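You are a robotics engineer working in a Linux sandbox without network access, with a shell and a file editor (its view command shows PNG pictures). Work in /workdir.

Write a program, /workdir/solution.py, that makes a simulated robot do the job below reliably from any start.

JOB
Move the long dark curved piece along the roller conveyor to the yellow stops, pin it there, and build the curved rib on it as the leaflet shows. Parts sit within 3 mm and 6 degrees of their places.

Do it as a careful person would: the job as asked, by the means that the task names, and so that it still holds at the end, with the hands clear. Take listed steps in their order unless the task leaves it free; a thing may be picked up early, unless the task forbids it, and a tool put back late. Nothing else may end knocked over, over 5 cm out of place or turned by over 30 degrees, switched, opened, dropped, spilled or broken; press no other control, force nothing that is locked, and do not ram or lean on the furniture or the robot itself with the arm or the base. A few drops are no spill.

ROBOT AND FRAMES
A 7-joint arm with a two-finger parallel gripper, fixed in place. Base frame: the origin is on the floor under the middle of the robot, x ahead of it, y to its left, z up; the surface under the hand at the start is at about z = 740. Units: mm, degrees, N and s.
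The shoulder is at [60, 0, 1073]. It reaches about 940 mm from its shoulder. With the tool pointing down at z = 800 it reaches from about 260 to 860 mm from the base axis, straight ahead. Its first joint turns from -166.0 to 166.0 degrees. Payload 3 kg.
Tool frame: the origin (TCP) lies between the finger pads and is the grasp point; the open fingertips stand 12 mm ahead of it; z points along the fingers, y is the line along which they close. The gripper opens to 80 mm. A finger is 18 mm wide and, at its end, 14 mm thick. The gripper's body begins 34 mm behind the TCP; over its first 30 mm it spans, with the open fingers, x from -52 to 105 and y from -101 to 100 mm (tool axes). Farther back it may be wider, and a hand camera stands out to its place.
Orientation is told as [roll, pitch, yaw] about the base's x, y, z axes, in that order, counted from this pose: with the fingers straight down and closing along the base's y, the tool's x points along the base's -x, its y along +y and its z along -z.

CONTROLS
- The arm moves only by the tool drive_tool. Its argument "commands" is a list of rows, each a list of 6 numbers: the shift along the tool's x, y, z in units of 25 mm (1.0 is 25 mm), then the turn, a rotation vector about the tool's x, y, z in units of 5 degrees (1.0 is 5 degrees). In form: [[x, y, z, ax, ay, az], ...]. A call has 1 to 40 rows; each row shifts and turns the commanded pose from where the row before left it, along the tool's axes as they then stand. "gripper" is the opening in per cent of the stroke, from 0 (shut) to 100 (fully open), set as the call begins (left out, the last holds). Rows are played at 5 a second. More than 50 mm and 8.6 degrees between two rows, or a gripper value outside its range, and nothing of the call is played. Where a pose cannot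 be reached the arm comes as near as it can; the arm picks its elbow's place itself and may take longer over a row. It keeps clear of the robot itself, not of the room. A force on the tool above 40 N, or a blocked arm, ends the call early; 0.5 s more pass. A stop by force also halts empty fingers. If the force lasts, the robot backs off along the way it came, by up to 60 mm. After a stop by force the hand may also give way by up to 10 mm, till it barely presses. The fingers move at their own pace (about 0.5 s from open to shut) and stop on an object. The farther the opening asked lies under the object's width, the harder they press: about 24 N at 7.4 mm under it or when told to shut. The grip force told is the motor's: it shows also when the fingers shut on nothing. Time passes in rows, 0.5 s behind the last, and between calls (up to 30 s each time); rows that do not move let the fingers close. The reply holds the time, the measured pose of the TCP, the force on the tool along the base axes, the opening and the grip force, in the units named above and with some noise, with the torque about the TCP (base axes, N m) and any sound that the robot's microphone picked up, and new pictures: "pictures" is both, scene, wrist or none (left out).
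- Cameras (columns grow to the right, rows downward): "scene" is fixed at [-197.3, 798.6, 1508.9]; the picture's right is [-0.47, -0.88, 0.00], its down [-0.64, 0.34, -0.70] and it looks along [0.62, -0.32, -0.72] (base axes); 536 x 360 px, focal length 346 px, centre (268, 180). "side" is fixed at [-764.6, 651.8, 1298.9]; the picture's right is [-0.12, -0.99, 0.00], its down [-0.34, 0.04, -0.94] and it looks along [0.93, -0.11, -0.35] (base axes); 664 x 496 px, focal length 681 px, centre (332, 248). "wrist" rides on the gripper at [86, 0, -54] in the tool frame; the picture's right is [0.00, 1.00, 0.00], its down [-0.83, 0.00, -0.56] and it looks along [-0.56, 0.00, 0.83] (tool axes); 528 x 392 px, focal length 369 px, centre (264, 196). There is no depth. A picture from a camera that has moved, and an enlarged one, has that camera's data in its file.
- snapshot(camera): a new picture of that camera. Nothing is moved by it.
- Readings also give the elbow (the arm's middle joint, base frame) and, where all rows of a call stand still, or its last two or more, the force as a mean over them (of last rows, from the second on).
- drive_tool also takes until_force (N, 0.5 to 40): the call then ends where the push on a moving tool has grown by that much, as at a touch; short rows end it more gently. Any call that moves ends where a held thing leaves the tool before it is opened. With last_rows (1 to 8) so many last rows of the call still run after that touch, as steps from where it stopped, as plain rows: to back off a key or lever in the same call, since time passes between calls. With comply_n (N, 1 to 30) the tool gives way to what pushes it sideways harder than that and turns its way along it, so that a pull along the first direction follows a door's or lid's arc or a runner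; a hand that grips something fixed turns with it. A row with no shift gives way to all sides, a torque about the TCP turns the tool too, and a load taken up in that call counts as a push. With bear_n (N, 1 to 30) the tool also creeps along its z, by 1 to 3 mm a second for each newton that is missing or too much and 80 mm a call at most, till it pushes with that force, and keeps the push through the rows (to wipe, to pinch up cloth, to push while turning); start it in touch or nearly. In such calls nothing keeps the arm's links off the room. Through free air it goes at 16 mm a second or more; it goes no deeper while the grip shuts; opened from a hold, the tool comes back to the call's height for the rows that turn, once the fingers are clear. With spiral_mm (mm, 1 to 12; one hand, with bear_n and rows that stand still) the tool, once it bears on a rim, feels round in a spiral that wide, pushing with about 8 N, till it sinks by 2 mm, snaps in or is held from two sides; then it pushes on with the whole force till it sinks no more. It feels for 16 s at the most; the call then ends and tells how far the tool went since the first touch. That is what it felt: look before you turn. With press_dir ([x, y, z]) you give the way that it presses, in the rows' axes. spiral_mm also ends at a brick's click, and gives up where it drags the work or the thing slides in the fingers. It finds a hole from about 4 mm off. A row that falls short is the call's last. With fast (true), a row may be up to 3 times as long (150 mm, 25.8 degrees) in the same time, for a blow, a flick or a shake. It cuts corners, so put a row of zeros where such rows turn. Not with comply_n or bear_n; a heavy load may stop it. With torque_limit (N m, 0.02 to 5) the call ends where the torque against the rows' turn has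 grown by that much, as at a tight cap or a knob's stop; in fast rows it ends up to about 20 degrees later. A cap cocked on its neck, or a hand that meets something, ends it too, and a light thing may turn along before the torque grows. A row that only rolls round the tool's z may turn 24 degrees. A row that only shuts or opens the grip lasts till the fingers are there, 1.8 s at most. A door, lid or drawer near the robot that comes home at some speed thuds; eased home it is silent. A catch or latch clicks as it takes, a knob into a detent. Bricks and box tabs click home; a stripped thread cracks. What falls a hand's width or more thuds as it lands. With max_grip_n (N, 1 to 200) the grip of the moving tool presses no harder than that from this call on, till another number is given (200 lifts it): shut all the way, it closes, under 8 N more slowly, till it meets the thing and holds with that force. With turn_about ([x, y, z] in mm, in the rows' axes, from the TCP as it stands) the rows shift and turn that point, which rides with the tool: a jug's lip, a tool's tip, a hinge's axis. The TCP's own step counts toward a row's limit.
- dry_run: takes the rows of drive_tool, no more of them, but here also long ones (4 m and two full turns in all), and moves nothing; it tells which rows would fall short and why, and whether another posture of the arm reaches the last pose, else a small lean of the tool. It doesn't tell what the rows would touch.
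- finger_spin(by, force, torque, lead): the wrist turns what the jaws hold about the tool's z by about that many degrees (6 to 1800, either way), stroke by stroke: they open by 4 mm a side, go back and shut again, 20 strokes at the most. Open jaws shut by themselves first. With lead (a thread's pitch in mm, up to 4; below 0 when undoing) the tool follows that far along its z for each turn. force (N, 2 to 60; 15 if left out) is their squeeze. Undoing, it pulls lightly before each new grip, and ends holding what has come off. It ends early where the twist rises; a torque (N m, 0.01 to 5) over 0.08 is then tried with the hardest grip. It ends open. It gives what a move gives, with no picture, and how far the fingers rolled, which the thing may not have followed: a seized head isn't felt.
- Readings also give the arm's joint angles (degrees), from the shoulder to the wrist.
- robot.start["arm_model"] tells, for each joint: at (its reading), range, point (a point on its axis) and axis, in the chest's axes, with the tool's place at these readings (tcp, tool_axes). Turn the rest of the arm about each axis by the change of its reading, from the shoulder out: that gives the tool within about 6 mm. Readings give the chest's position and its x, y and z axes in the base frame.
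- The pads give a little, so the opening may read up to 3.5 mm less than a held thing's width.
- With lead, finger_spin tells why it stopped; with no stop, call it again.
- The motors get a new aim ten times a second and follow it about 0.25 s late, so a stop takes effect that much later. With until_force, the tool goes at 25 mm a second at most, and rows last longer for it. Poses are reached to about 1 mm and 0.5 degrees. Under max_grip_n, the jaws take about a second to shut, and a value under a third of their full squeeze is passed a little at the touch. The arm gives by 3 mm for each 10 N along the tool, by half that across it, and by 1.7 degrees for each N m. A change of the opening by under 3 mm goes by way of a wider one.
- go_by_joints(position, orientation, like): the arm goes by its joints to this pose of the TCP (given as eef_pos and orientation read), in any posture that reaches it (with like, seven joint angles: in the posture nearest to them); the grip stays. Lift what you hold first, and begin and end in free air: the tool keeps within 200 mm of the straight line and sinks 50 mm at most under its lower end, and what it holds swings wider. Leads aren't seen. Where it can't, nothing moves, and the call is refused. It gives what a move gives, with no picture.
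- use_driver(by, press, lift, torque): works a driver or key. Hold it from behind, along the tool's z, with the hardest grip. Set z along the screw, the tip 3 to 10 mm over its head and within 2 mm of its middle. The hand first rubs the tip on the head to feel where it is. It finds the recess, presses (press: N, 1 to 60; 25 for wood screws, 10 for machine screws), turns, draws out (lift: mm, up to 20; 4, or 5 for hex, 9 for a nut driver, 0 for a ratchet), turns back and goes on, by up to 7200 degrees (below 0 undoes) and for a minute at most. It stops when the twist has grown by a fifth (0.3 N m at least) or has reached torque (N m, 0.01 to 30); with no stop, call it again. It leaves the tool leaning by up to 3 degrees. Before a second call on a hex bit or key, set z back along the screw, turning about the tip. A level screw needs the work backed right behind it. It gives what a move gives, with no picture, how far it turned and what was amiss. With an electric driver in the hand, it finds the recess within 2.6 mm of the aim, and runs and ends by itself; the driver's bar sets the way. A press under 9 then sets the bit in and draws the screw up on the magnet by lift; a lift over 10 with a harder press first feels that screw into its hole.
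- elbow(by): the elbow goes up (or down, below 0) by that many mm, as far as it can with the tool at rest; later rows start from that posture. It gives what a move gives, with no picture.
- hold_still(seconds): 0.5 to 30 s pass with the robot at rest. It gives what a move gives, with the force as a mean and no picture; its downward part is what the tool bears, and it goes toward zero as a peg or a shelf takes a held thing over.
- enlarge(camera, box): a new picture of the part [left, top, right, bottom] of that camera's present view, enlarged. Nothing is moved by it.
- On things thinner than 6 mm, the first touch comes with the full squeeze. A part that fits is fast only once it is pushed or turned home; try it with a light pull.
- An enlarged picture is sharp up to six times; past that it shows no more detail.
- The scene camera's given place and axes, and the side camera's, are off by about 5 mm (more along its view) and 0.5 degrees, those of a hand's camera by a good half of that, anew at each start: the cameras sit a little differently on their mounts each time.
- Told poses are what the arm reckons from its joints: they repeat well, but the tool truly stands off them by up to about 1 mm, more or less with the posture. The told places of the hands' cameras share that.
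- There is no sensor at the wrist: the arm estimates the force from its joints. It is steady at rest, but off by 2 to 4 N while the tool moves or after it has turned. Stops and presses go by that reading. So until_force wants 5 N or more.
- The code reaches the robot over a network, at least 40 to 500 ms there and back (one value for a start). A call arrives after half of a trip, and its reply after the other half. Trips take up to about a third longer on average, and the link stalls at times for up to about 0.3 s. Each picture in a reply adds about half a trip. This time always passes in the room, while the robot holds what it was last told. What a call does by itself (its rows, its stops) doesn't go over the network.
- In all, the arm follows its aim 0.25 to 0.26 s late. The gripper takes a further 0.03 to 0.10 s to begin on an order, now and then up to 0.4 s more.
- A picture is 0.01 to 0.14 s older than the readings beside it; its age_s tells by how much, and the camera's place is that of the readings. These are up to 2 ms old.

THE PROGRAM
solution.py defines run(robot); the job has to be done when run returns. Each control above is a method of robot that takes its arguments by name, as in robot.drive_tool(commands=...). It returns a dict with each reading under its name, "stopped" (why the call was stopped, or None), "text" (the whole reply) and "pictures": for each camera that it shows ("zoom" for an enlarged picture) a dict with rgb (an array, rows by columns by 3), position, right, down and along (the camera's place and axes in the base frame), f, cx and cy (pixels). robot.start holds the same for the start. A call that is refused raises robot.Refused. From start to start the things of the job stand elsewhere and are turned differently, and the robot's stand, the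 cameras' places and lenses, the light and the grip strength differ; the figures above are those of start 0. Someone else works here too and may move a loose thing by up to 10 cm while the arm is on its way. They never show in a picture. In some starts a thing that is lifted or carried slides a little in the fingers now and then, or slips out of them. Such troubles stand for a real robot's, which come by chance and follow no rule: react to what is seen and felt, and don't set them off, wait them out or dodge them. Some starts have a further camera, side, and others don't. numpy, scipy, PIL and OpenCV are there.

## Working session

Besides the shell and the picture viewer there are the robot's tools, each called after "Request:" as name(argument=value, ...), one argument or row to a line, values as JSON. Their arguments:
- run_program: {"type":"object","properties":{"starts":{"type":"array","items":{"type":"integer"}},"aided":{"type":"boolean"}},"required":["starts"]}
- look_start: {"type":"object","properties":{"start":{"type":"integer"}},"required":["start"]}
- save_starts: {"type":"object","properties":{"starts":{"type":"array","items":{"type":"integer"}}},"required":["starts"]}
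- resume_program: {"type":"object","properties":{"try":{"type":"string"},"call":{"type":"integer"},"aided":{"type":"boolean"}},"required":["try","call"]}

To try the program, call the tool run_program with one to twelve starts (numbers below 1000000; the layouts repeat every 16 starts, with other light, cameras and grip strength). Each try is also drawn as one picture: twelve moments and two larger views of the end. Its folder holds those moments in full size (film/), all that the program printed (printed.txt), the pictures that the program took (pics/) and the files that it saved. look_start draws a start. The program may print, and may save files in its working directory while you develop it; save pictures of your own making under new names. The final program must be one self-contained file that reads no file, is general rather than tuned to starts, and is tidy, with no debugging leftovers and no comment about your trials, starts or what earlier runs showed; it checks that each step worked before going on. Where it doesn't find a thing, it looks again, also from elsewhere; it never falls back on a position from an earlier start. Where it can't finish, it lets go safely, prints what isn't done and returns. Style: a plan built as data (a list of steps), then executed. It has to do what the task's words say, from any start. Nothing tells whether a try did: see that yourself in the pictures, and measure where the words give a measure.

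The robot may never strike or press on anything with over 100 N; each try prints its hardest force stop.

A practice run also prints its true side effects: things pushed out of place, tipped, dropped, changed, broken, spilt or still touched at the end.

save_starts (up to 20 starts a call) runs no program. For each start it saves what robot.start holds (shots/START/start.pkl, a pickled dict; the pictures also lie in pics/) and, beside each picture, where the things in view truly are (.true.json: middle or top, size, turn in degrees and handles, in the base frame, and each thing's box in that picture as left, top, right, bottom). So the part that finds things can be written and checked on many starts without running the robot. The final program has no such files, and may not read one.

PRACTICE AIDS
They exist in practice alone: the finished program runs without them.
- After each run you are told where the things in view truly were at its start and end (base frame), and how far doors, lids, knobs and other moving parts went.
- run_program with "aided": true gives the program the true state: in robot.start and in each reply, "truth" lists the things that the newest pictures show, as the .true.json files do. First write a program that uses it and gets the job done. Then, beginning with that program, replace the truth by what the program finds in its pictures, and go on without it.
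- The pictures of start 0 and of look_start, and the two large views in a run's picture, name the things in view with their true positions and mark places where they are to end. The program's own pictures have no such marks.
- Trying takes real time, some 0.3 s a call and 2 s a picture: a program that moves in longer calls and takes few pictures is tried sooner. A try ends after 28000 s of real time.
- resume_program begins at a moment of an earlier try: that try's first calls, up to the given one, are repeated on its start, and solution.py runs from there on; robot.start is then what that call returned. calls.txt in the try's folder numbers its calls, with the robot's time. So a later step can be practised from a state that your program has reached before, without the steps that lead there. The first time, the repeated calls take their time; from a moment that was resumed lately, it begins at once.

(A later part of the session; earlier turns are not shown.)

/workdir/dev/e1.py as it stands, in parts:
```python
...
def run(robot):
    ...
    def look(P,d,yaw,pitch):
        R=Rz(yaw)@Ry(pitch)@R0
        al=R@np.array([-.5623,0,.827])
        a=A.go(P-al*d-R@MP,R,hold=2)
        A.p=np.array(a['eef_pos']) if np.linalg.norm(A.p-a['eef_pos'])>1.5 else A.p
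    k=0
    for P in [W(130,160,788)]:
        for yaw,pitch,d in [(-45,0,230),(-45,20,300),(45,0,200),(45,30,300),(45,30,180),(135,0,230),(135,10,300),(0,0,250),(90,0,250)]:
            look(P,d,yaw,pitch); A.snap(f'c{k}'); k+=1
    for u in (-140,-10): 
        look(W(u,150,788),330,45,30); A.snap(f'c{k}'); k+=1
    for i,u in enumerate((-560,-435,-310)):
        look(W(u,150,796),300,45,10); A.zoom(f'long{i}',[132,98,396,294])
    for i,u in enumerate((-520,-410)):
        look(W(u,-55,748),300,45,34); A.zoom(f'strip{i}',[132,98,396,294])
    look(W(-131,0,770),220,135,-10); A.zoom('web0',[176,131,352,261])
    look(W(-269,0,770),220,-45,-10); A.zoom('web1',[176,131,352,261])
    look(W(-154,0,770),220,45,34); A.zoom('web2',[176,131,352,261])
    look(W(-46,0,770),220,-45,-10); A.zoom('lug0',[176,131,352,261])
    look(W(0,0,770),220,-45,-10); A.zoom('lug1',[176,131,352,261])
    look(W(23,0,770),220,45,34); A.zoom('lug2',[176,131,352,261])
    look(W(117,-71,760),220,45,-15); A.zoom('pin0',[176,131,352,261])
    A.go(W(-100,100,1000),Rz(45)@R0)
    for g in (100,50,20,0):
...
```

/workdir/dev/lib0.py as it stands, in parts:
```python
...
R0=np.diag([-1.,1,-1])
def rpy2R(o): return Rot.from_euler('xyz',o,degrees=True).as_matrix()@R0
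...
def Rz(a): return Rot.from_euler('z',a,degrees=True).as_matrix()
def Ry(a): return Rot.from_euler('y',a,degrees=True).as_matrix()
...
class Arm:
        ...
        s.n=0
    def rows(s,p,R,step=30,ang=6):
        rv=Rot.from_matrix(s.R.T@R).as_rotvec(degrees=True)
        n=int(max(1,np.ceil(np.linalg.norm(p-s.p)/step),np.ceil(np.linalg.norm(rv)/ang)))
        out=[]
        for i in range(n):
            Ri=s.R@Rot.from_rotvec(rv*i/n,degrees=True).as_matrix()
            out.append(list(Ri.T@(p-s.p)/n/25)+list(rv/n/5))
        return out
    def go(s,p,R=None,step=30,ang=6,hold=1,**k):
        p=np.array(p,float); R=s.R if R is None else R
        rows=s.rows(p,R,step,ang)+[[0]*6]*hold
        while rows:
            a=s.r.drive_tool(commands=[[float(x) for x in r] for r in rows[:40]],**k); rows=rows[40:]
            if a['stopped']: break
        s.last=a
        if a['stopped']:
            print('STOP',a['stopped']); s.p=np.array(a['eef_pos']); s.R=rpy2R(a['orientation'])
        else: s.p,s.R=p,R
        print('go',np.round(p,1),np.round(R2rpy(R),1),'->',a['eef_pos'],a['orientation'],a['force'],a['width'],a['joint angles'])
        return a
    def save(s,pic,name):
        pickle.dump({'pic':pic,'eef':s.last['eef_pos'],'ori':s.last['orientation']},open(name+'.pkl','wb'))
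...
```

Request:
run_program(
  starts=[0],
  aided=true,
)

```text
start 0: the program ran to its end; ended at 99 s after 62 calls; force stops 0; side effects: none; picture: runs/004_start0/film.png
truly, at the start (base frame, mm): long dark curved piece middle [327.0, 730.0, 792.0], turned -45.0 degrees; short curved strip middle [153.0, 597.0, 744.0], turned -50.0 degrees; web plate middle [333.0, 501.0, 771.0], turned 45.0 degrees; web plate middle [366.0, 469.0, 771.0], turned 45.0 degrees; web plate middle [398.0, 436.0, 771.0], turned 45.0 degrees; web plate middle [431.0, 404.0, 771.0], turned 45.0 degrees; fixing lug middle [491.0, 344.0, 764.0], turned 45.0 degrees; lifting eye middle [523.0, 311.0, 773.0], turned 45.0 degrees; fixing lug middle [556.0, 278.0, 764.0], turned 45.0 degrees; locating pin middle [623.0, 265.0, 764.0], turned -60.0 degrees; locating pin middle [556.0, 178.0, 764.0], turned -176.0 degrees
truly, at the end (base frame, mm): long dark curved piece middle [327.0, 730.0, 792.0], turned -45.0 degrees; short curved strip middle [153.0, 597.0, 744.0], turned -50.0 degrees; web plate middle [333.0, 501.0, 771.0], turned 45.0 degrees; web plate middle [366.0, 469.0, 771.0], turned 45.0 degrees; web plate middle [398.0, 436.0, 771.0], turned 45.0 degrees; web plate middle [431.0, 404.0, 771.0], turned 45.0 degrees; fixing lug middle [491.0, 344.0, 764.0], turned 45.0 degrees; lifting eye middle [523.0, 311.0, 773.0], turned 45.0 degrees; fixing lug middle [556.0, 278.0, 764.0], turned 45.0 degrees; locating pin middle [623.0, 265.0, 764.0], turned -60.0 degrees; locating pin middle [556.0, 178.0, 764.0], turned -176.0 degrees; conveyor roller middle [484.0, 590.0, 776.0], turned to 0.0 degrees (shut 0.0, open 360.0)
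truly, parts that move: conveyor roller turns from 0 (shut) to 360 (open) degrees: 0 at the start, 0 to 0 on the way, 0 at the end; conveyor roller turns from 0 (shut) to 360 (open) degrees: 0 at the start, 0 to 0 on the way, 0 at the end; conveyor roller turns from 0 (shut) to 360 (open) degrees: 0 at the start, 0 to 0 on the way, 0 at the end; conveyor roller turns from 0 (shut) to 360 (open) degrees: 0 at the start, 0 to 0 on the way, 0 at the end; conveyor roller turns from 0 (shut) to 360 (open) degrees: -0 at the start, -0 to -0 on the way, -0 at the end; conveyor roller turns from 0 (shut) to 360 (open) degrees: -0 at the start, -0 to -0 on the way, -0 at the end; conveyor roller turns from 0 (shut) to 360 (open) degrees: -0 at the start, -0 to -0 on the way, -0 at the end; conveyor roller turns from 0 (shut) to 360 (open) degrees: -0 at the start, -0 to -0 on the way, -0 at the end
.1, -0.4, -0.8] 79.9 [61.0, 27.7, 13.2, 96.6, 3.4, 73.4, 27.4]
go [472.3 361.7 889.4] [  0. -10. 135.] -> [483.2, 371.3, 897.6] [-14.8, -9.6, 137.5] [1.2, -1.3, 0.1] 79.9 [15.2, 15.4, 25.2, 133.7, 15.0, 19.5, -110.9]
go [290.8 543.2 889.4] [  0. -10. -45.] -> [292.8, 545.5, 885.6] [14.8, -9.8, -47.8] [1.9, -0.9, -0.2] 79.9 [130.7, 41.5, -61.0, 122.7, 36.8, 32.6, 94.7]
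go [442.6 448.4 897.2] [ 0. 34. 45.] -> [439.6, 445.8, 906.5] [-0.1, 19.2, 44.8] [-0.9, -0.8, -0.4] 79.9 [83.5, 35.1, -40.0, 100.7, 22.8, 73.0, -10.5]
go [448.5 385.5 889.4] [  0. -10. -45.] -> [452.3, 389.8, 881.1] [14.9, -9.5, -47.8] [1.1, 1.0, 0.9] 79.9 [111.2, 33.1, -59.8, 133.4, 44.6, 21.6, 64.7]
go [481.  353.  889.4] [  0. -10. -45.] -> [479.4, 351.3, 887.4] [14.9, -9.5, -47.8] [0.2, 1.1, -0.1] 79.9 [107.6, 30.9, -60.9, 135.0, 45.7, 20.8, 58.3]
go [567.7 323.2 897.2] [ 0. 34. 45.] -> [565.6, 319.5, 907.6] [-0.1, 19.1, 44.6] [0.1, -0.1, -0.1] 79.9 [68.1, 37.6, -41.3, 97.9, 19.5, 72.9, -24.6]
go [506.4 128.9 873.8] [ -0. -15.  45.] -> [515.7, 139.6, 830.7] [-0.1, -29.7, 44.8] [0.8, 1.2, -0.3] 79.9 [39.3, 16.3, -17.2, 140.9, 107.9, 15.7, -125.6]
go [ 523.   452.4 1000. ] [ 0.  0. 45.] -> [488.5, 417.4, 1051.6] [-0.1, -14.7, 44.7] [0.4, -2.3, -0.9] 79.9 [60.7, 3.2, -16.6, 122.2, 1.5, 40.0, -1.5]
go [ 523.   452.4 1000. ] [ 0.  0. 45.] -> [488.4, 417.3, 1051.7] [0.0, -14.8, 44.7] [-0.1, -1.7, -1.2] 79.9 [60.7, 3.2, -16.6, 122.3, 1.6, 39.9, -1.5]
go [ 523.   452.4 1000. ] [ 0.  0. 45.] -> [488.4, 417.3, 1051.7] [0.0, -14.8, 44.7] [0.1, -1.3, -1.7] 40.0 [60.7, 3.2, -16.6, 122.3, 1.6, 39.9, -1.6]
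go [ 523.   452.4 1000. ] [ 0.  0. 45.] -> [488.4, 417.3, 1051.7] [0.0, -14.8, 44.7] [-0.2, -1.1, -1.4] 16.0 [60.7, 3.2, -16.6, 122.3, 1.6, 39.9, -1.6]
go [ 523.   452.4 1000. ] [ 0.  0. 45.] -> [488.4, 417.3, 1051.7] [0.0, -14.8, 44.7] [-0.5, -0.8, -1.4] 0.0 [60.7, 3.2, -16.6, 122.3, 1.6, 39.9, -1.5]
go [ 523.   452.4 1000. ] [ 0.  0. 45.] -> [488.4, 417.3, 1051.6] [0.0, -14.8, 44.7] [-0.2, -0.8, -1.6] 32.0 [60.7, 3.2, -16.6, 122.3, 1.6, 39.9, -1.5]
go [ 523.   452.4 1000. ] [ 0.  0. -5.] -> [488.5, 417.2, 1051.3] [11.2, -9.4, -6.1] [1.0, 0.8, 0.5] 32.0 [60.8, 3.3, -16.8, 122.2, 1.5, 40.2, 48.4]
go [ 523.   452.4 1000. ] [ 0.  0. 85.] -> [488.6, 417.6, 1051.5] [-9.2, -11.1, 85.6] [-0.4, 0.2, -1.0] 32.0 [55.5, 3.3, -11.5, 121.9, 1.5, 40.5, -41.5]
go [ 547.2  476.6 1121.8] [ -0. -20.  45.] -> [490.1, 419.1, 1178.0] [-0.1, -34.5, 44.9] [-0.5, -0.7, -1.0] 32.0 [58.2, -9.5, -13.5, 126.0, -3.9, 28.7, 2.1]
```

```bash
cd /workdir; head -18 runs/004_start0/printed.txt
```

```text
go [697.4 362.9 924.2] [  0.   0. -45.] -> [696.9, 362.6, 924.3] [-0.1, -0.2, -45.0] [1.2, 0.5, 2.4] 79.9 [31.2, 41.8, -2.0, 78.5, 1.2, 59.8, 74.1]
go [720.1 340.2 998.7] [ -0.  20. -45.] -> [720.0, 340.4, 998.7] [0.1, 19.9, -44.8] [3.2, -0.6, 1.9] 79.9 [19.6, 47.2, 5.0, 58.2, 14.9, 82.5, 65.1]
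go [709.4 313.5 899.4] [ 0.  0. 45.] -> [708.5, 314.0, 899.7] [-0.2, 0.0, 45.0] [1.1, -0.6, 0.4] 79.9 [16.6, 41.6, 11.9, 83.6, -9.7, 55.6, -13.9]
go [746.  350.2 997.4] [ 0. 30. 45.] -> [727.5, 332.8, 949.5] [0.0, 15.2, 44.9] [1.8, -0.1, -0.5] 79.9 [25.6, 68.6, 8.4, 25.0, -11.9, 101.3, -16.0]
go [752.3 356.4 877.8] [ 0. 30. 45.] -> [727.2, 333.2, 947.4] [0.0, 15.3, 44.8] [0.4, -1.2, 0.9] 79.9 [25.8, 67.8, 7.6, 26.7, -11.2, 100.4, -15.9]
go [758.7 301.6 924.2] [  0.   0. 135.] -> [763.2, 305.8, 924.2] [-14.8, 0.1, 135.1] [0.7, -0.4, -0.9] 79.9 [4.1, 44.0, 23.8, 83.3, -15.1, 42.4, -105.2]
go [761.8 298.5 993.5] [  0.  10. 135.] -> [749.3, 285.9, 990.1] [-14.7, 9.7, 132.3] [-0.7, 0.0, -1.0] 79.9 [6.8, 32.8, 19.5, 91.0, -21.2, 42.2, -97.8]
go [673.5 332.2 940.8] [0. 0. 0.] -> [682.7, 342.3, 937.3] [10.2, -10.2, -0.8] [3.2, -0.6, -0.7] 79.9 [26.1, 30.3, 2.5, 100.3, 4.9, 35.8, 24.4]
go [728.1 277.6 940.8] [ 0.  0. 90.] -> [727.6, 277.9, 936.2] [-10.4, -10.3, 90.9] [-0.3, 1.0, 0.0] 79.9 [4.7, 34.2, 19.7, 96.5, -7.8, 37.7, -64.5]
go [ 546.5  532.5 1027.4] [ 0. 30. 45.] -> [528.6, 514.5, 1037.6] [-0.1, 15.2, 45.0] [1.3, -1.0, -0.4] 79.9 [39.1, 42.6, 14.2, 59.2, -8.1, 94.4, 6.4]
go [ 638.4  440.6 1027.4] [ 0. 30. 45.] -> [638.9, 440.2, 1034.1] [-0.1, 15.1, 45.0] [0.1, -0.7, -1.4] 79.9 [35.7, 60.3, 7.6, 27.5, -8.3, 107.4, -6.2]
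go [ 199.3  779.3 1001.5] [ 0. 10. 45.] -> [207.4, 788.2, 984.1] [0.1, -4.7, 45.0] [0.0, 0.4, -0.7] 79.9 [75.9, 55.9, 8.8, 46.3, -10.4, 74.5, 38.1]
go [ 287.7  690.9 1001.5] [ 0. 10. 45.] -> [284.8, 688.0, 998.2] [0.1, -4.8, 45.0] [-1.2, -1.6, -0.6] 79.9 [65.0, 33.0, 9.4, 83.7, -8.4, 59.7, 31.7]
go [ 376.1  602.5 1001.5] [ 0. 10. 45.] -> [375.1, 601.8, 1002.9] [0.1, -4.7, 45.0] [1.2, -0.3, -2.1] 79.9 [55.5, 24.1, 8.3, 96.9, -5.8, 54.7, 21.0]
go [144.7 668.1 955.2] [ 0. 34. 45.] -> [156.4, 679.1, 927.1] [0.2, 19.3, 45.3] [0.1, -1.8, 0.0] 79.9 [69.4, 44.2, 13.8, 73.4, 1.7, 79.1, 34.9]
go [222.5 590.3 955.2] [ 0. 34. 45.] -> [217.6, 585.5, 950.4] [0.1, 19.4, 44.8] [-0.1, -0.4, -0.8] 79.9 [61.0, 27.7, 13.2, 96.6, 3.4, 73.4, 27.4]
go [472.3 361.7 889.4] [  0. -10. 135.] -> [483.2, 371.3, 897.6] [-14.8, -9.6, 137.5] [1.2, -1.3, 0.1] 79.9 [15.2, 15.4, 25.2, 133.7, 15.0, 19.5, -110.9]
go [290.8 543.2 889.4] [  0. -10. -45.] -> [292.8, 545.5, 885.6] [14.8, -9.8, -47.8] [1.9, -0.9, -0.2] 79.9 [130.7, 41.5, -61.0, 122.7, 36.8, 32.6, 94.7]
```

```bash
cd /workdir; python3 - <<'EOF'
s=open('dev/lib0.py').read()
s=s.replace("""        if a['stopped']:
            print('STOP',a['stopped']); s.p=np.array(a['eef_pos']); s.R=rpy2R(a['orientation'])
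        else: s.p,s.R=p,R
""","""        if a['stopped']: print('STOP',a['stopped'])
        s.p=np.array(a['eef_pos']); s.R=rpy2R(a['orientation'])
        if np.linalg.norm(s.p-p)>3: print(a['text'][:400])
""")
s+='''
MP=np.array([86,0,-54.]); AL=np.array([-.5623,0,.827])
def reach(p,R):
    d=p-207*R[:,2]-np.array([60,0,1073.]); a=d@R[:,2]
    return np.hypot(a,np.sqrt(d@d-a*a)-88)
'''
open('dev/lib0.py','w').write(s)
s=open('dev/e1.py').read()
s=s.replace("""        R=Rz(yaw)@Ry(pitch)@R0
        al=R@np.array([-.5623,0,.827])
        a=A.go(P-al*d-R@MP,R,hold=2)
        A.p=np.array(a['eef_pos']) if np.linalg.norm(A.p-a['eef_pos'])>1.5 else A.p
""","""        for lean in range(0,40,2):
            R=Rot.from_rotvec(np.array([P[1],60-P[0],0])/np.hypot(P[1],P[0]-60)*lean,degrees=True).as_matrix()@Rz(yaw)@Ry(pitch)@R0
            p=P-R@AL*d-R@MP
            if reach(p,R)<700: break
        print('lean',lean,reach(p,R))
        a=A.go(p,R,hold=2)
""")
open('dev/e1.py','w').write(s)
EOF
cat dev/lib0.py dev/e1.py > solution.py
```

```text
(no output)
```

Request:
run_program(
  starts=[0],
  aided=true,
)

```text
start 0: the program ran to its end; ended at 77 s after 62 calls; force stops 0; side effects: none; picture: runs/005_start0/film.png
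truly, at the start (base frame, mm): long dark curved piece middle [327.0, 730.0, 792.0], turned -45.0 degrees; short curved strip middle [153.0, 597.0, 744.0], turned -50.0 degrees; web plate middle [333.0, 501.0, 771.0], turned 45.0 degrees; web plate middle [366.0, 469.0, 771.0], turned 45.0 degrees; web plate middle [398.0, 436.0, 771.0], turned 45.0 degrees; web plate middle [431.0, 404.0, 771.0], turned 45.0 degrees; fixing lug middle [491.0, 344.0, 764.0], turned 45.0 degrees; lifting eye middle [523.0, 311.0, 773.0], turned 45.0 degrees; fixing lug middle [556.0, 278.0, 764.0], turned 45.0 degrees; locating pin middle [623.0, 265.0, 764.0], turned -60.0 degrees; locating pin middle [556.0, 178.0, 764.0], turned -176.0 degrees
truly, at the end (base frame, mm): long dark curved piece middle [327.0, 730.0, 792.0], turned -45.0 degrees; short curved strip middle [153.0, 597.0, 744.0], turned -50.0 degrees; web plate middle [333.0, 501.0, 771.0], turned 45.0 degrees; web plate middle [366.0, 469.0, 771.0], turned 45.0 degrees; web plate middle [398.0, 436.0, 771.0], turned 45.0 degrees; web plate middle [431.0, 404.0, 771.0], turned 45.0 degrees; fixing lug middle [491.0, 344.0, 764.0], turned 45.0 degrees; lifting eye middle [523.0, 311.0, 773.0], turned 45.0 degrees; fixing lug middle [556.0, 278.0, 764.0], turned 45.0 degrees; locating pin middle [623.0, 265.0, 764.0], turned -60.0 degrees; locating pin middle [556.0, 178.0, 764.0], turned -176.0 degrees; conveyor roller middle [428.0, 647.0, 776.0], turned to 0.0 degrees (shut 0.0, open 360.0); conveyor roller middle [456.0, 619.0, 776.0], turned to 0.0 degrees (shut 0.0, open 360.0); conveyor roller middle [400.0, 675.0, 776.0], turned to -0.0 degrees (shut 0.0, open 360.0); conveyor roller middle [484.0, 590.0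, 776.0], turned to 0.0 degrees (shut 0.0, open 360.0); conveyor roller middle [371.0, 703.0, 776.0], turned to -0.0 degrees (shut 0.0, open 360.0)
truly, parts that move: conveyor roller turns from 0 (shut) to 360 (open) degrees: 0 at the start, 0 to 0 on the way, 0 at the end; conveyor roller turns from 0 (shut) to 360 (open) degrees: 0 at the start, 0 to 0 on the way, 0 at the end; conveyor roller turns from 0 (shut) to 360 (open) degrees: 0 at the start, 0 to 0 on the way, 0 at the end; conveyor roller turns from 0 (shut) to 360 (open) degrees: 0 at the start, 0 to 0 on the way, 0 at the end; conveyor roller turns from 0 (shut) to 360 (open) degrees: -0 at the start, -0 to -0 on the way, -0 at the end; conveyor roller turns from 0 (shut) to 360 (open) degrees: -0 at the start, -0 to -0 on the way, -0 at the end; conveyor roller turns from 0 (shut) to 360 (open) degrees: -0 at the start, -0 to -0 on the way, -0 at the end; conveyor roller turns from 0 (shut) to 360 (open) degrees: -0 at the start, -0 to -0 on the way, -0 at the end
w 1 (row 1: joint 7 at its end (1 is at the shoulder); short by 28.0 mm and 6.0 degrees)
joints allow a t
go [506.4 128.9 873.8] [ -0. -15.  45.] -> [312.0, 523.8, 889.5] [-1.5, -8.4, -41.2] [0.8, -1.6, -0.4] 79.9 [-0.9, 88.3, 93.1, 110.9, -90.0, 100.4, -208.9]
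t: 65.1
eef_pos: [311.9, 523.8, 889.4]
orientation: [-1.6, -8.4, -41.1]
force: [1.1, -1.8, -0.2]
torque: [0.17, 0.04, 0.06]
width: 79.9
finger_force: 0.1
joint angles: [-0.8, 88.2, 93.1, 110.9, -89.9, 100.4, -208.9]
elbow: [377.1, 77.9, 1087.0]
out of reach, approached as far as the arm can: row 1 (row 1: joint 7 at its end (1 is at the shoulder); short by 17.0 mm and 6.0 degrees)
joints allow a t
go [ 523.   452.4 1000. ] [ 0.  0. 45.] -> [311.9, 523.8, 889.4] [-1.6, -8.4, -41.1] [1.1, -1.8, -0.2] 79.9 [-0.8, 88.2, 93.1, 110.9, -89.9, 100.4, -208.9]
go [311.9 523.8 889.4] [ -1.6  -8.4 -41.1] -> [311.9, 523.8, 889.4] [-1.6, -8.4, -41.1] [0.9, -1.4, -0.3] 79.9 [-0.8, 88.2, 93.1, 110.9, -89.9, 100.4, -208.9]
go [311.9 523.8 889.4] [ -1.6  -8.4 -41.1] -> [311.9, 523.8, 889.4] [-1.6, -8.4, -41.1] [1.1, -1.3, -0.2] 40.0 [-0.8, 88.2, 93.1, 110.9, -89.9, 100.4, -208.9]
go [311.9 523.8 889.4] [ -1.6  -8.4 -41.1] -> [311.9, 523.8, 889.4] [-1.6, -8.4, -41.1] [1.0, -1.0, -0.3] 16.0 [-0.8, 88.2, 93.1, 110.9, -89.9, 100.4, -208.9]
go [311.9 523.8 889.4] [ -1.6  -8.4 -41.1] -> [311.9, 523.8, 889.4] [-1.6, -8.4, -41.1] [1.0, -0.8, -0.1] 0.0 [-0.8, 88.2, 93.1, 110.9, -89.9, 100.4, -208.9]
go [311.9 523.8 889.4] [ -1.6  -8.4 -41.1] -> [311.9, 523.8, 889.4] [-1.6, -8.4, -41.1] [1.1, -0.4, 0.1] 32.0 [-0.8, 88.2, 93.1, 110.9, -89.9, 100.4, -208.9]
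go [311.9 523.8 889.4] [ 0.  0. -5.] -> [311.9, 523.8, 889.4] [-1.6, -8.4, -41.1] [1.3, -0.4, 0.0] 32.0 [-0.8, 88.2, 93.1, 110.9, -89.9, 100.4, -208.9]
go [311.9 523.8 889.4] [ 0.  0. 85.] -> [311.9, 523.8, 889.4] [-1.6, -8.4, -41.1] [1.2, -0.5, 0.0] 32.0 [-0.8, 88.2, 93.1, 110.9, -89.9, 100.4, -208.9]
lean 0 569.5131787140288
t: 76.7
eef_pos: [311.9, 523.8, 889.4]
orientation: [-1.6, -8.4, -41.1]
force: [1.2, -0.5, 0.0]
torque: [-0.01, 0.12, -0.03]
width: 32.0
finger_force: 0.0
joint angles: [-0.8, 88.2, 93.1, 110.9, -89.9, 100.4, -208.9]
elbow: [377.1, 77.9, 1087.0]
out of reach, approached as far as the arm can: row 1 (row 1: joint 7 at its end (1 is at the shoulder); short by 22.0 mm and 6.0 degrees)
joints allow a 
go [ 547.2  476.6 1121.8] [ -0. -20.  45.] -> [311.9, 523.8, 889.4] [-1.6, -8.4, -41.1] [1.2, -0.5, 0.0] 32.0 [-0.8, 88.2, 93.1, 110.9, -89.9, 100.4, -208.9]
```

```bash
cd /workdir; python3 - <<'EOF'
s=open('dev/lib0.py').read()
a=s.index("    def rows("); b=s.index("    def go(")
s=s[:a]+'''    def rows(s,p,R,step=30,ang=6):
        (s0,y0),(s1,y1)=split(s.R,s.p),split(R,p)
        n=int(max(1,np.ceil(np.linalg.norm(p-s.p)/step),np.ceil((np.linalg.norm(s1-s0)+abs(y1-y0))/8)))
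        out=[]; Ri=s.R
        for i in range(1,n+1):
            Rn=Rot.from_rotvec(s0+(s1-s0)*i/n,degrees=True).as_matrix()@Rz(y0+(y1-y0)*i/n)@R0
            out.append(list(Ri.T@(p-s.p)/n/25)+list(Rot.from_matrix(Ri.T@Rn).as_rotvec(degrees=True)/5)); Ri=Rn
        return out
'''+s[b:]
s+='''
def split(R,p):
    z=-R[:,2]; ax=np.cross([0,0,1.],z); n=np.linalg.norm(ax)
    sw=ax/n*np.degrees(np.arctan2(n,z[2])) if n>1e-9 else np.zeros(3)
    M=Rot.from_rotvec(sw,degrees=True).as_matrix().T@R@R0
    mid=np.degrees(np.arctan2(p[1],p[0]-60))+45
    return sw,(np.degrees(np.arctan2(M[1,0],M[0,0]))-mid+180)%360-180+mid
'''
s=s.replace("""        print('go',""","""        if 0: print('go',""")
open('dev/lib0.py','w').write(s)
s=open('dev/e1.py').read()
s=s.replace("        print('lean',lean,reach(p,R))\n","")
a=s.index("    k=0"); b=s.index("    look(W(-131")
s=s[:a]+s[b:]
open('dev/e2.py','w').write(s)
EOF
cat dev/lib0.py dev/e2.py > solution.py; grep -c . runs/005_start0/printed.txt; grep -n "out of reach" runs/005_start0/printed.txt | head -3; head -34 runs/005_start0/printed.txt | cut -c1-130
```

```text
133
47:out of reach, approached as far as the arm can: row 2 (row 2: joint 7 at its end (1 is at the shoulder); short by 10.0 mm and 5.0 degrees)
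60:out of reach, approached as far as the arm can: row 1 (row 1: joint 7 at its end (1 is at the shoulder); short by 21.0 mm and 0.0 degrees)
73:out of reach, approached as far as the arm can: row 1 (row 1: joint 7 at its end (1 is at the shoulder); short by 16.0 mm and 0.0 degrees)
lean 0 648.0831056361386
go [697.4 362.9 924.2] [  0.   0. -45.] -> [696.8, 363.0, 923.9] [0.0, 0.0, -44.9] [1.2, 0.5, 2.0] 79.9 [31.0, 41.8, -1.8, 78.6, 1
lean 0 692.3222782869599
go [720.1 340.2 998.7] [ -0.  20. -45.] -> [720.7, 340.3, 999.0] [0.2, 20.0, -44.9] [3.2, -0.4, 1.3] 79.9 [19.6, 47.4, 5.0, 57.9, 
lean 0 633.9497003675629
go [709.4 313.5 899.4] [ 0.  0. 45.] -> [709.4, 313.4, 899.5] [0.0, 0.1, 45.0] [0.6, -0.5, 0.4] 79.9 [16.5, 41.8, 11.9, 83.3, -9.6
lean 16 686.6374981073761
go [693.5 324.1 996. ] [-5.2 14.7 43. ] -> [693.5, 323.9, 996.1] [-5.2, 14.8, 43.1] [1.2, -0.8, -1.0] 79.9 [24.2, 44.8, 8.8, 61.2,
lean 20 691.6467261458376
go [723.  341.9 883.5] [-6.4 10.9 42.7] -> [722.3, 342.0, 883.0] [-6.3, 11.0, 42.7] [0.4, -0.1, 0.7] 79.9 [25.0, 55.9, 7.8, 58.7, 
lean 0 675.5173000127533
go [758.7 301.6 924.2] [  0.   0. 135.] -> [759.3, 301.4, 925.0] [-0.2, 0.1, 134.9] [-1.2, 0.4, -0.7] 79.9 [7.1, 51.2, 25.7, 66.7,
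lean 0 672.7210856032519
go [761.8 298.5 993.5] [  0.  10. 135.] -> [761.6, 299.3, 992.8] [0.1, 9.7, 135.1] [-1.0, -2.4, -1.7] 79.9 [10.5, 44.8, 22.9, 67.1
lean 0 614.2262603033735
go [673.5 332.2 940.8] [0. 0. 0.] -> [673.4, 331.6, 940.3] [-0.3, -0.4, 0.1] [1.0, -0.1, -0.2] 79.9 [23.6, 33.6, 5.9, 90.1, -4.4, 
lean 0 639.8372860446336
go [728.1 277.6 940.8] [ 0.  0. 90.] -> [728.6, 277.3, 940.2] [0.1, 0.1, 89.7] [-0.2, -2.6, -0.7] 79.9 [7.8, 40.5, 19.7, 80.9, -14
lean 10 691.0254564130636
go [ 518.3  501.5 1027.8] [ 0.5 20.  45.2] -> [517.6, 500.3, 1029.4] [0.9, 20.1, 45.4] [1.0, -2.1, -0.4] 79.9 [36.9, 43.3, 17.3, 5
lean 10 695.7663725569008
go [ 605.   415.3 1027.7] [-1.5 20.1 44.4] -> [604.6, 415.1, 1028.1] [-1.5, 19.8, 44.7] [0.5, -1.4, -0.2] 79.9 [30.6, 44.5, 13.8, 
lean 8 688.4429734734624
go [193.5 751.7 993.9] [ 4.4  3.3 45.5] -> [194.6, 753.1, 992.2] [3.9, 3.5, 45.4] [1.8, -0.8, -1.2] 79.9 [65.7, 49.2, 22.6, 58.7, 
lean 0 688.5002620291543
go [ 287.7  690.9 1001.5] [ 0. 10. 45.] -> [288.0, 690.5, 1001.6] [0.5, 10.1, 45.1] [0.1, -0.8, 0.4] 79.9 [57.6, 46.1, 21.6, 61.0,
lean 0 645.0059335829046
go [ 376.1  602.5 1001.5] [ 0. 10. 45.] -> [376.1, 602.3, 1001.5] [-0.3, 9.7, 44.9] [-0.8, -1.2, 0.1] 79.9 [46.3, 34.6, 20.5, 79.7
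lean 0 696.9221664466204
go [144.7 668.1 955.2] [ 0. 34. 45.] -> [143.9, 668.9, 955.5] [0.1, 33.8, 45.2] [1.1, -3.4, -0.4] 79.9 [63.4, 54.5, 25.9, 55.4, -0
lean 0 646.6616301570497
go [222.5 590.3 955.2] [ 0. 34. 45.] -> [222.8, 589.7, 955.0] [0.0, 34.4, 44.7] [-1.2, 0.0, -0.7] 79.9 [49.9, 41.3, 27.5, 78.7, -0
lean 0 464.5411722374409
go [472.3 361.7 889.4] [  0. -10. 135.] -> [472.7, 363.5, 890.0] [-0.1, -10.1, 135.1] [1.1, -1.1, 0.0] 79.9 [2.0, 20.4, 37.3, 126.
```

Request:
run_program(
  starts=[0],
  aided=true,
)

```text
start 0: the program ran to its end; ended at 49 s after 30 calls; force stops 0; side effects: none; picture: runs/006_start0/film.png
truly, at the start (base frame, mm): long dark curved piece middle [327.0, 730.0, 792.0], turned -45.0 degrees; short curved strip middle [153.0, 597.0, 744.0], turned -50.0 degrees; web plate middle [333.0, 501.0, 771.0], turned 45.0 degrees; web plate middle [366.0, 469.0, 771.0], turned 45.0 degrees; web plate middle [398.0, 436.0, 771.0], turned 45.0 degrees; web plate middle [431.0, 404.0, 771.0], turned 45.0 degrees; fixing lug middle [491.0, 344.0, 764.0], turned 45.0 degrees; lifting eye middle [523.0, 311.0, 773.0], turned 45.0 degrees; fixing lug middle [556.0, 278.0, 764.0], turned 45.0 degrees; locating pin middle [623.0, 265.0, 764.0], turned -60.0 degrees; locating pin middle [556.0, 178.0, 764.0], turned -176.0 degrees
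truly, at the end (base frame, mm): long dark curved piece middle [327.0, 730.0, 792.0], turned -45.0 degrees; short curved strip middle [153.0, 597.0, 744.0], turned -50.0 degrees; web plate middle [333.0, 501.0, 771.0], turned 45.0 degrees; web plate middle [366.0, 469.0, 771.0], turned 45.0 degrees; web plate middle [398.0, 436.0, 771.0], turned 45.0 degrees; web plate middle [431.0, 404.0, 771.0], turned 45.0 degrees; fixing lug middle [491.0, 344.0, 764.0], turned 45.0 degrees; lifting eye middle [523.0, 311.0, 773.0], turned 45.0 degrees; fixing lug middle [556.0, 278.0, 764.0], turned 45.0 degrees; locating pin middle [623.0, 265.0, 764.0], turned -60.0 degrees; locating pin middle [556.0, 178.0, 764.0], turned -176.0 degrees; conveyor roller middle [484.0, 590.0, 776.0], turned to 0.0 degrees (shut 0.0, open 360.0); conveyor roller middle [456.0, 619.0, 776.0], turned to 0.0 degrees (shut 0.0, open 360.0); conveyor roller middle [428.0, 647.0, 776.0], turned to 0.0 degrees (shut 0.0, open 360.0); conveyor roller middle [400.0, 675.0, 776.0], turned to -0.0 degrees (shut 0.0, open 360.0); curved rib leaflet middle [760.0, 703.0, 873.0], turned -49.0 degrees
truly, parts that move: conveyor roller turns from 0 (shut) to 360 (open) degrees: 0 at the start, 0 to 0 on the way, 0 at the end; conveyor roller turns from 0 (shut) to 360 (open) degrees: 0 at the start, 0 to 0 on the way, 0 at the end; conveyor roller turns from 0 (shut) to 360 (open) degrees: 0 at the start, 0 to 0 on the way, 0 at the end; conveyor roller turns from 0 (shut) to 360 (open) degrees: -0 at the start, -0 to -0 on the way, -0 at the end; conveyor roller turns from 0 (shut) to 360 (open) degrees: -0 at the start, -0 to -0 on the way, -0 at the end; conveyor roller turns from 0 (shut) to 360 (open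) degrees: -0 at the start, -0 to -0 on the way, -0 at the end
```

```bash
cd /workdir; cat > dev/mont.py <<'EOF'
import sys,pickle,numpy as np
from PIL import Image, ImageDraw
def mont(files,cols=3,out='t.png',scale=1,rot=0):
    ims=[]
    for f in files:
        im=Image.fromarray(pickle.load(open(f,'rb'))['pic']['rgb']) if f.endswith('pkl') else Image.open(f).convert('RGB')
        im=im.rotate(rot)
        if scale!=1: im=im.resize((int(im.width*scale),int(im.height*scale)),Image.LANCZOS)
        ImageDraw.Draw(im).text((3,3),f.split('/')[-1],fill=(255,0,255)); ims.append(im)
    w=max(i.width for i in ims); h=max(i.height for i in ims)
    W=Image.new('RGB',(w*cols,h*((len(ims)+cols-1)//cols)))
    for k,i in enumerate(ims): W.paste(i,((k%cols)*w,(k//cols)*h))
    W.save(out)
if __name__=='__main__':
    mont(sys.argv[4:],int(sys.argv[1]),scale=float(sys.argv[2]),rot=int(sys.argv[3]))
EOF
cd runs/006_start0; python3 ../../dev/mont.py 4 1 180 web?.pkl lug?.pkl pin0.pkl fing20.pkl fing100.pkl leaf.pkl; mv t.png ../../t.png; python3 ../../dev/mont.py 2 1 0 hand?.pkl; mv t.png ../../t2.png
```

```text
(no output)
```

View /workdir/t.png

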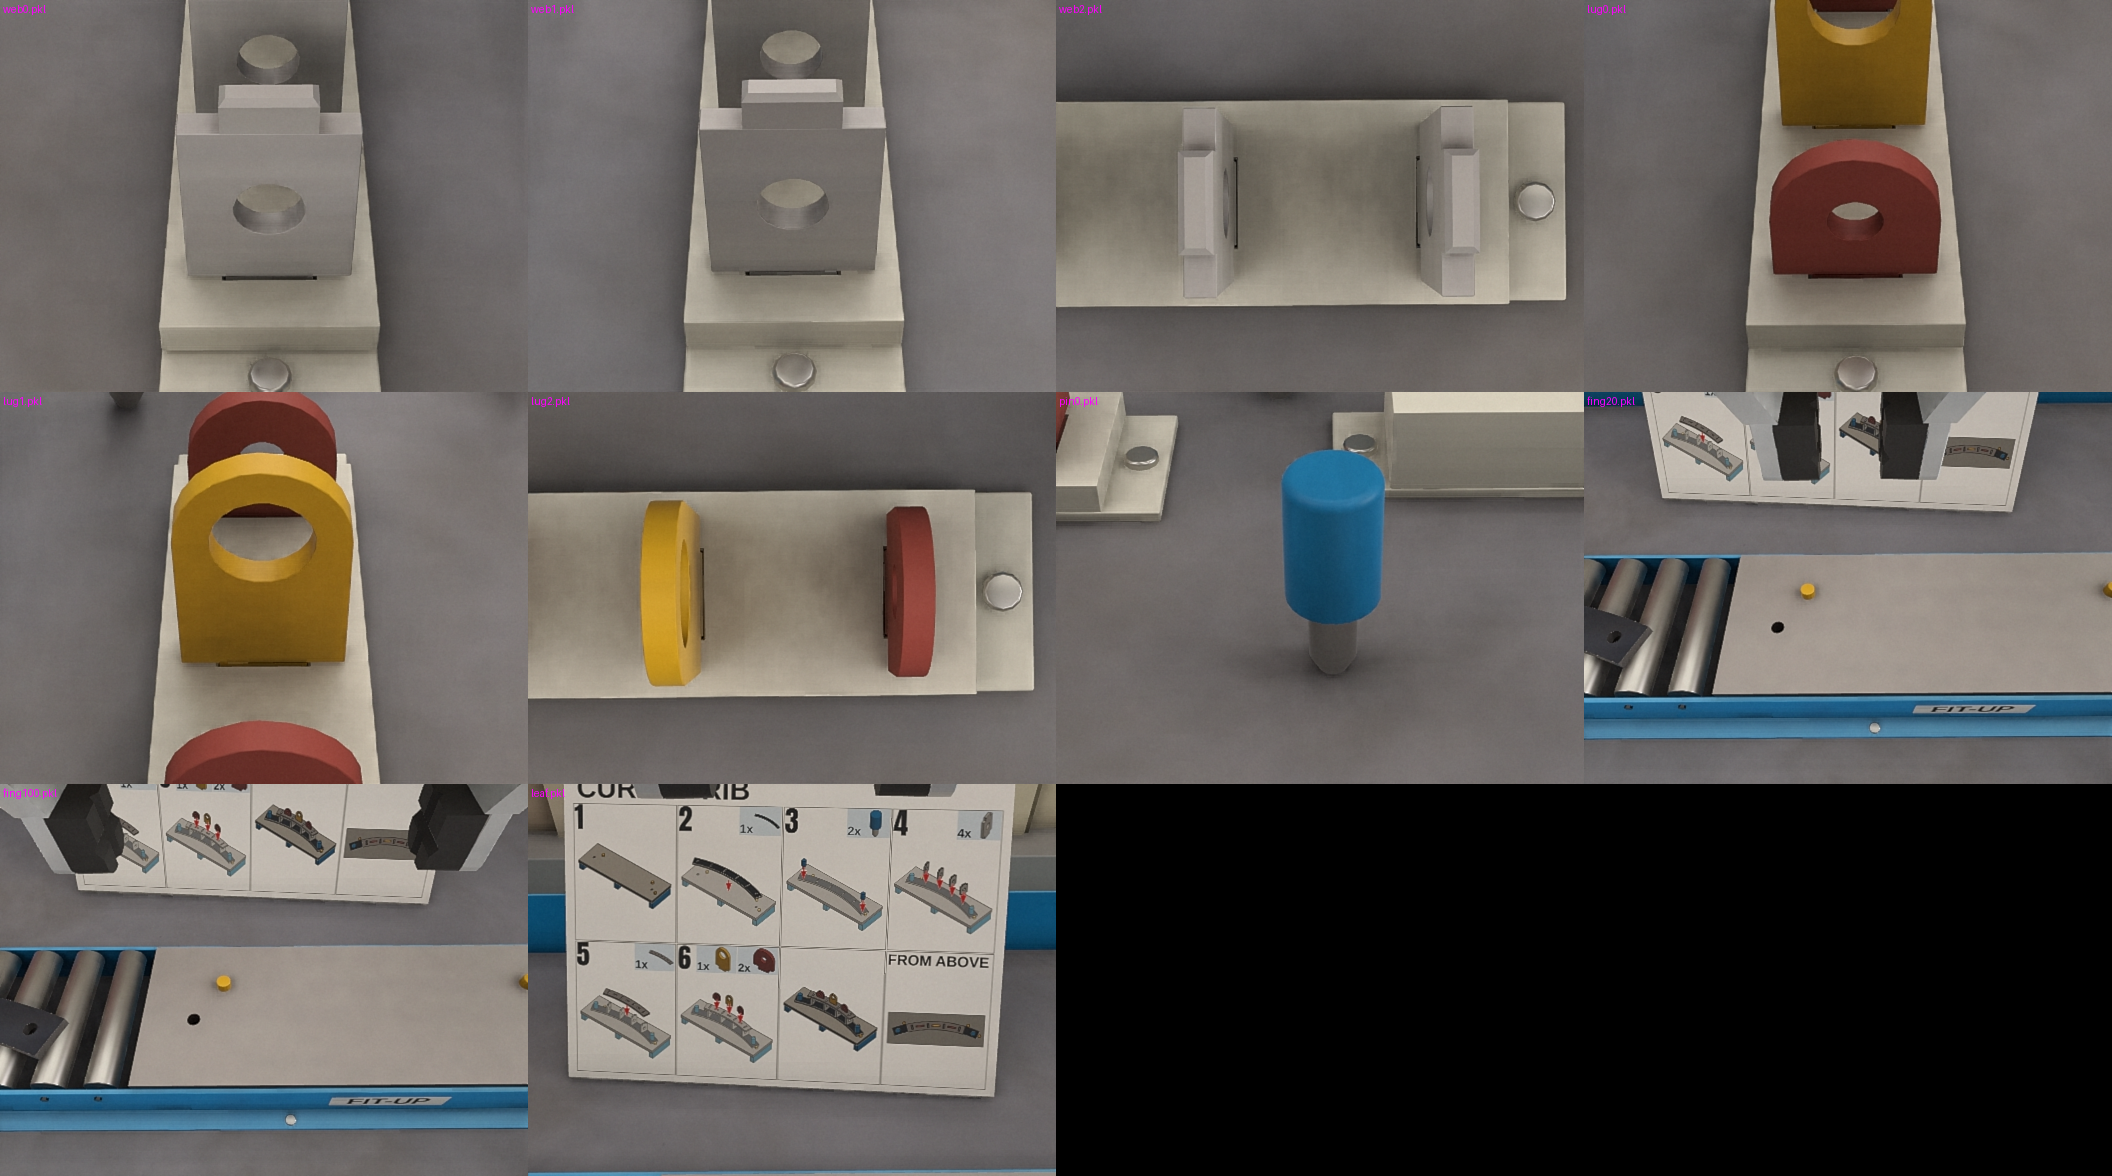

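View /workdir/t2.png

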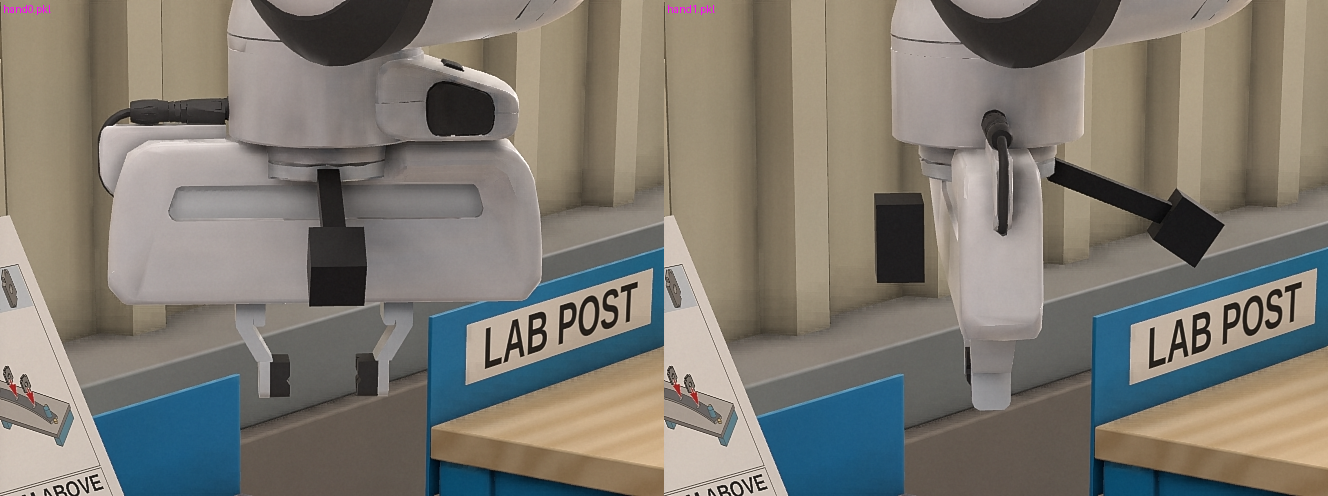

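```bash
cd /workdir; cat > dev/ortho.py <<'EOF'
import pickle,numpy as np,cv2
from PIL import Image, ImageDraw
from lib0 import *
def load(f): return pickle.load(open(f,'rb'))['pic']
def proj(p,P):
    d=P-p['position']; z=d@p['along']
    return np.stack([p['cx']+p['f']*(d@p['right'])/z,p['cy']+p['f']*(d@p['down'])/z],-1)
def back(p,uv,z):
    d=p['along']+p['right']*(uv[0]-p['cx'])/p['f']+p['down']*(uv[1]-p['cy'])/p['f']
    return p['position']+d*(z-p['position'][2])/d[2]
O=np.array([523.,311,0]); S=Rz(-45)
def blobs(m,amin=15):
    n,l,st,c=cv2.connectedComponentsWithStats(m.astype(np.uint8))
    return [(c[i]+.5,st[i,4]) for i in range(1,n) if st[i,4]>amin]
if __name__=='__main__':
    for k in range(11):
        p=load(f'../runs/005_start0/c{k}.pkl'); im=p['rgb'].astype(float)
        y=(im[...,0]>1.8*im[...,2])&(im[...,1]>1.5*im[...,2])&(im[...,0]>90)
        d=im.max(-1)<40
        print(k,[np.round((S.T@(back(p,c,793)-O))[:2],1).tolist() for c,a in blobs(y)],[np.round((S.T@(back(p,c,788)-O))[:2],1).tolist() for c,a in blobs(d) if a<600 and c[1]<290][:4])
    def ortho(p,u0,u1,v0,v1,z,s):
        U,V=np.meshgrid(np.arange(u0,u1,1/s),np.arange(v1,v0,-1/s))
        q=proj(p,O+np.stack([U,V,0*U+z],-1)@S.T)-.5
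        im=Image.fromarray(cv2.remap((255*(p['rgb']/255)**.6).astype(np.uint8),q[...,0].astype('f'),q[...,1].astype('f'),cv2.INTER_LINEAR))
        dr=ImageDraw.Draw(im)
        for u in range(u0,u1,20): dr.line([(u-u0)*s,0,(u-u0)*s,8],fill='red'); dr.text(((u-u0)*s+2,8),str(u),fill='red')
        for v in range(v0,v1,10): dr.line([0,(v1-v)*s,8,(v1-v)*s],fill='red'); dr.text((10,(v1-v)*s-5),str(v),fill='red')
        return im
    W=Image.new('RGB',(1600,800))
    W.paste(ortho(load('../runs/005_start0/long2.pkl'),-440,-240,100,200,796,4),(800,0))
    W.paste(ortho(load('../runs/005_start0/long0.pkl'),-640,-440,100,200,796,4),(0,0))
    W.paste(ortho(load('../runs/005_start0/strip0.pkl'),-620,-420,-110,-10,748,4),(0,400))
    W.paste(ortho(load('../runs/005_start0/strip1.pkl'),-520,-320,-110,-10,748,4),(800,400))
    W.save('../t.png')
EOF
cd dev; python3 ortho.py
```

```text
0 [[123.3, 191.3], [170.9, 149.4]] [[127.0, 21.9], [147.3, 158.9]]
1 [[2.1, 5.4], [123.7, 191.2], [171.1, 149.5]] [[137.4, 17.4], [147.1, 158.7]]
2 [[173.5, 148.9], [126.2, 190.3]] [[31.2, 91.7], [26.5, 91.5], [149.4, 158.7]]
3 [[173.7, 149.0], [126.1, 190.4]] [[121.3, 102.7], [149.7, 158.3]]
4 [[173.5, 149.0], [126.0, 190.7]] [[149.5, 158.6]]
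5 [[174.3, 151.4], [126.9, 193.0], [44.2, 24.5]] [[206.1, 118.3], [198.3, 114.2], [162.7, 24.3], [149.7, 160.7]]
6 [[173.9, 151.4], [126.4, 193.3], [29.1, 17.4]] [[204.2, 20.9], [158.9, 19.6], [149.4, 161.0], [56.7, 381.0]]
7 [[124.5, 190.1], [172.0, 148.5]] [[27.2, 102.0], [132.3, 9.6], [85.7, 102.2], [177.4, 9.7]]
8 [[174.4, 150.2], [41.2, 22.1], [127.1, 191.8]] [[149.9, 159.9]]
9 [[-3.4, 4.9], [-133.6, 191.4]] [[-317.1, 118.9], [-336.1, 103.3], [-356.1, 125.0], [-218.2, 104.1]]
10 [[1.8, 5.7], [174.2, 150.3], [126.6, 192.0], [-134.1, 190.0]] [[181.7, 9.9], [134.9, 10.5], [150.3, 159.9], [-157.1, 157.4]]
```

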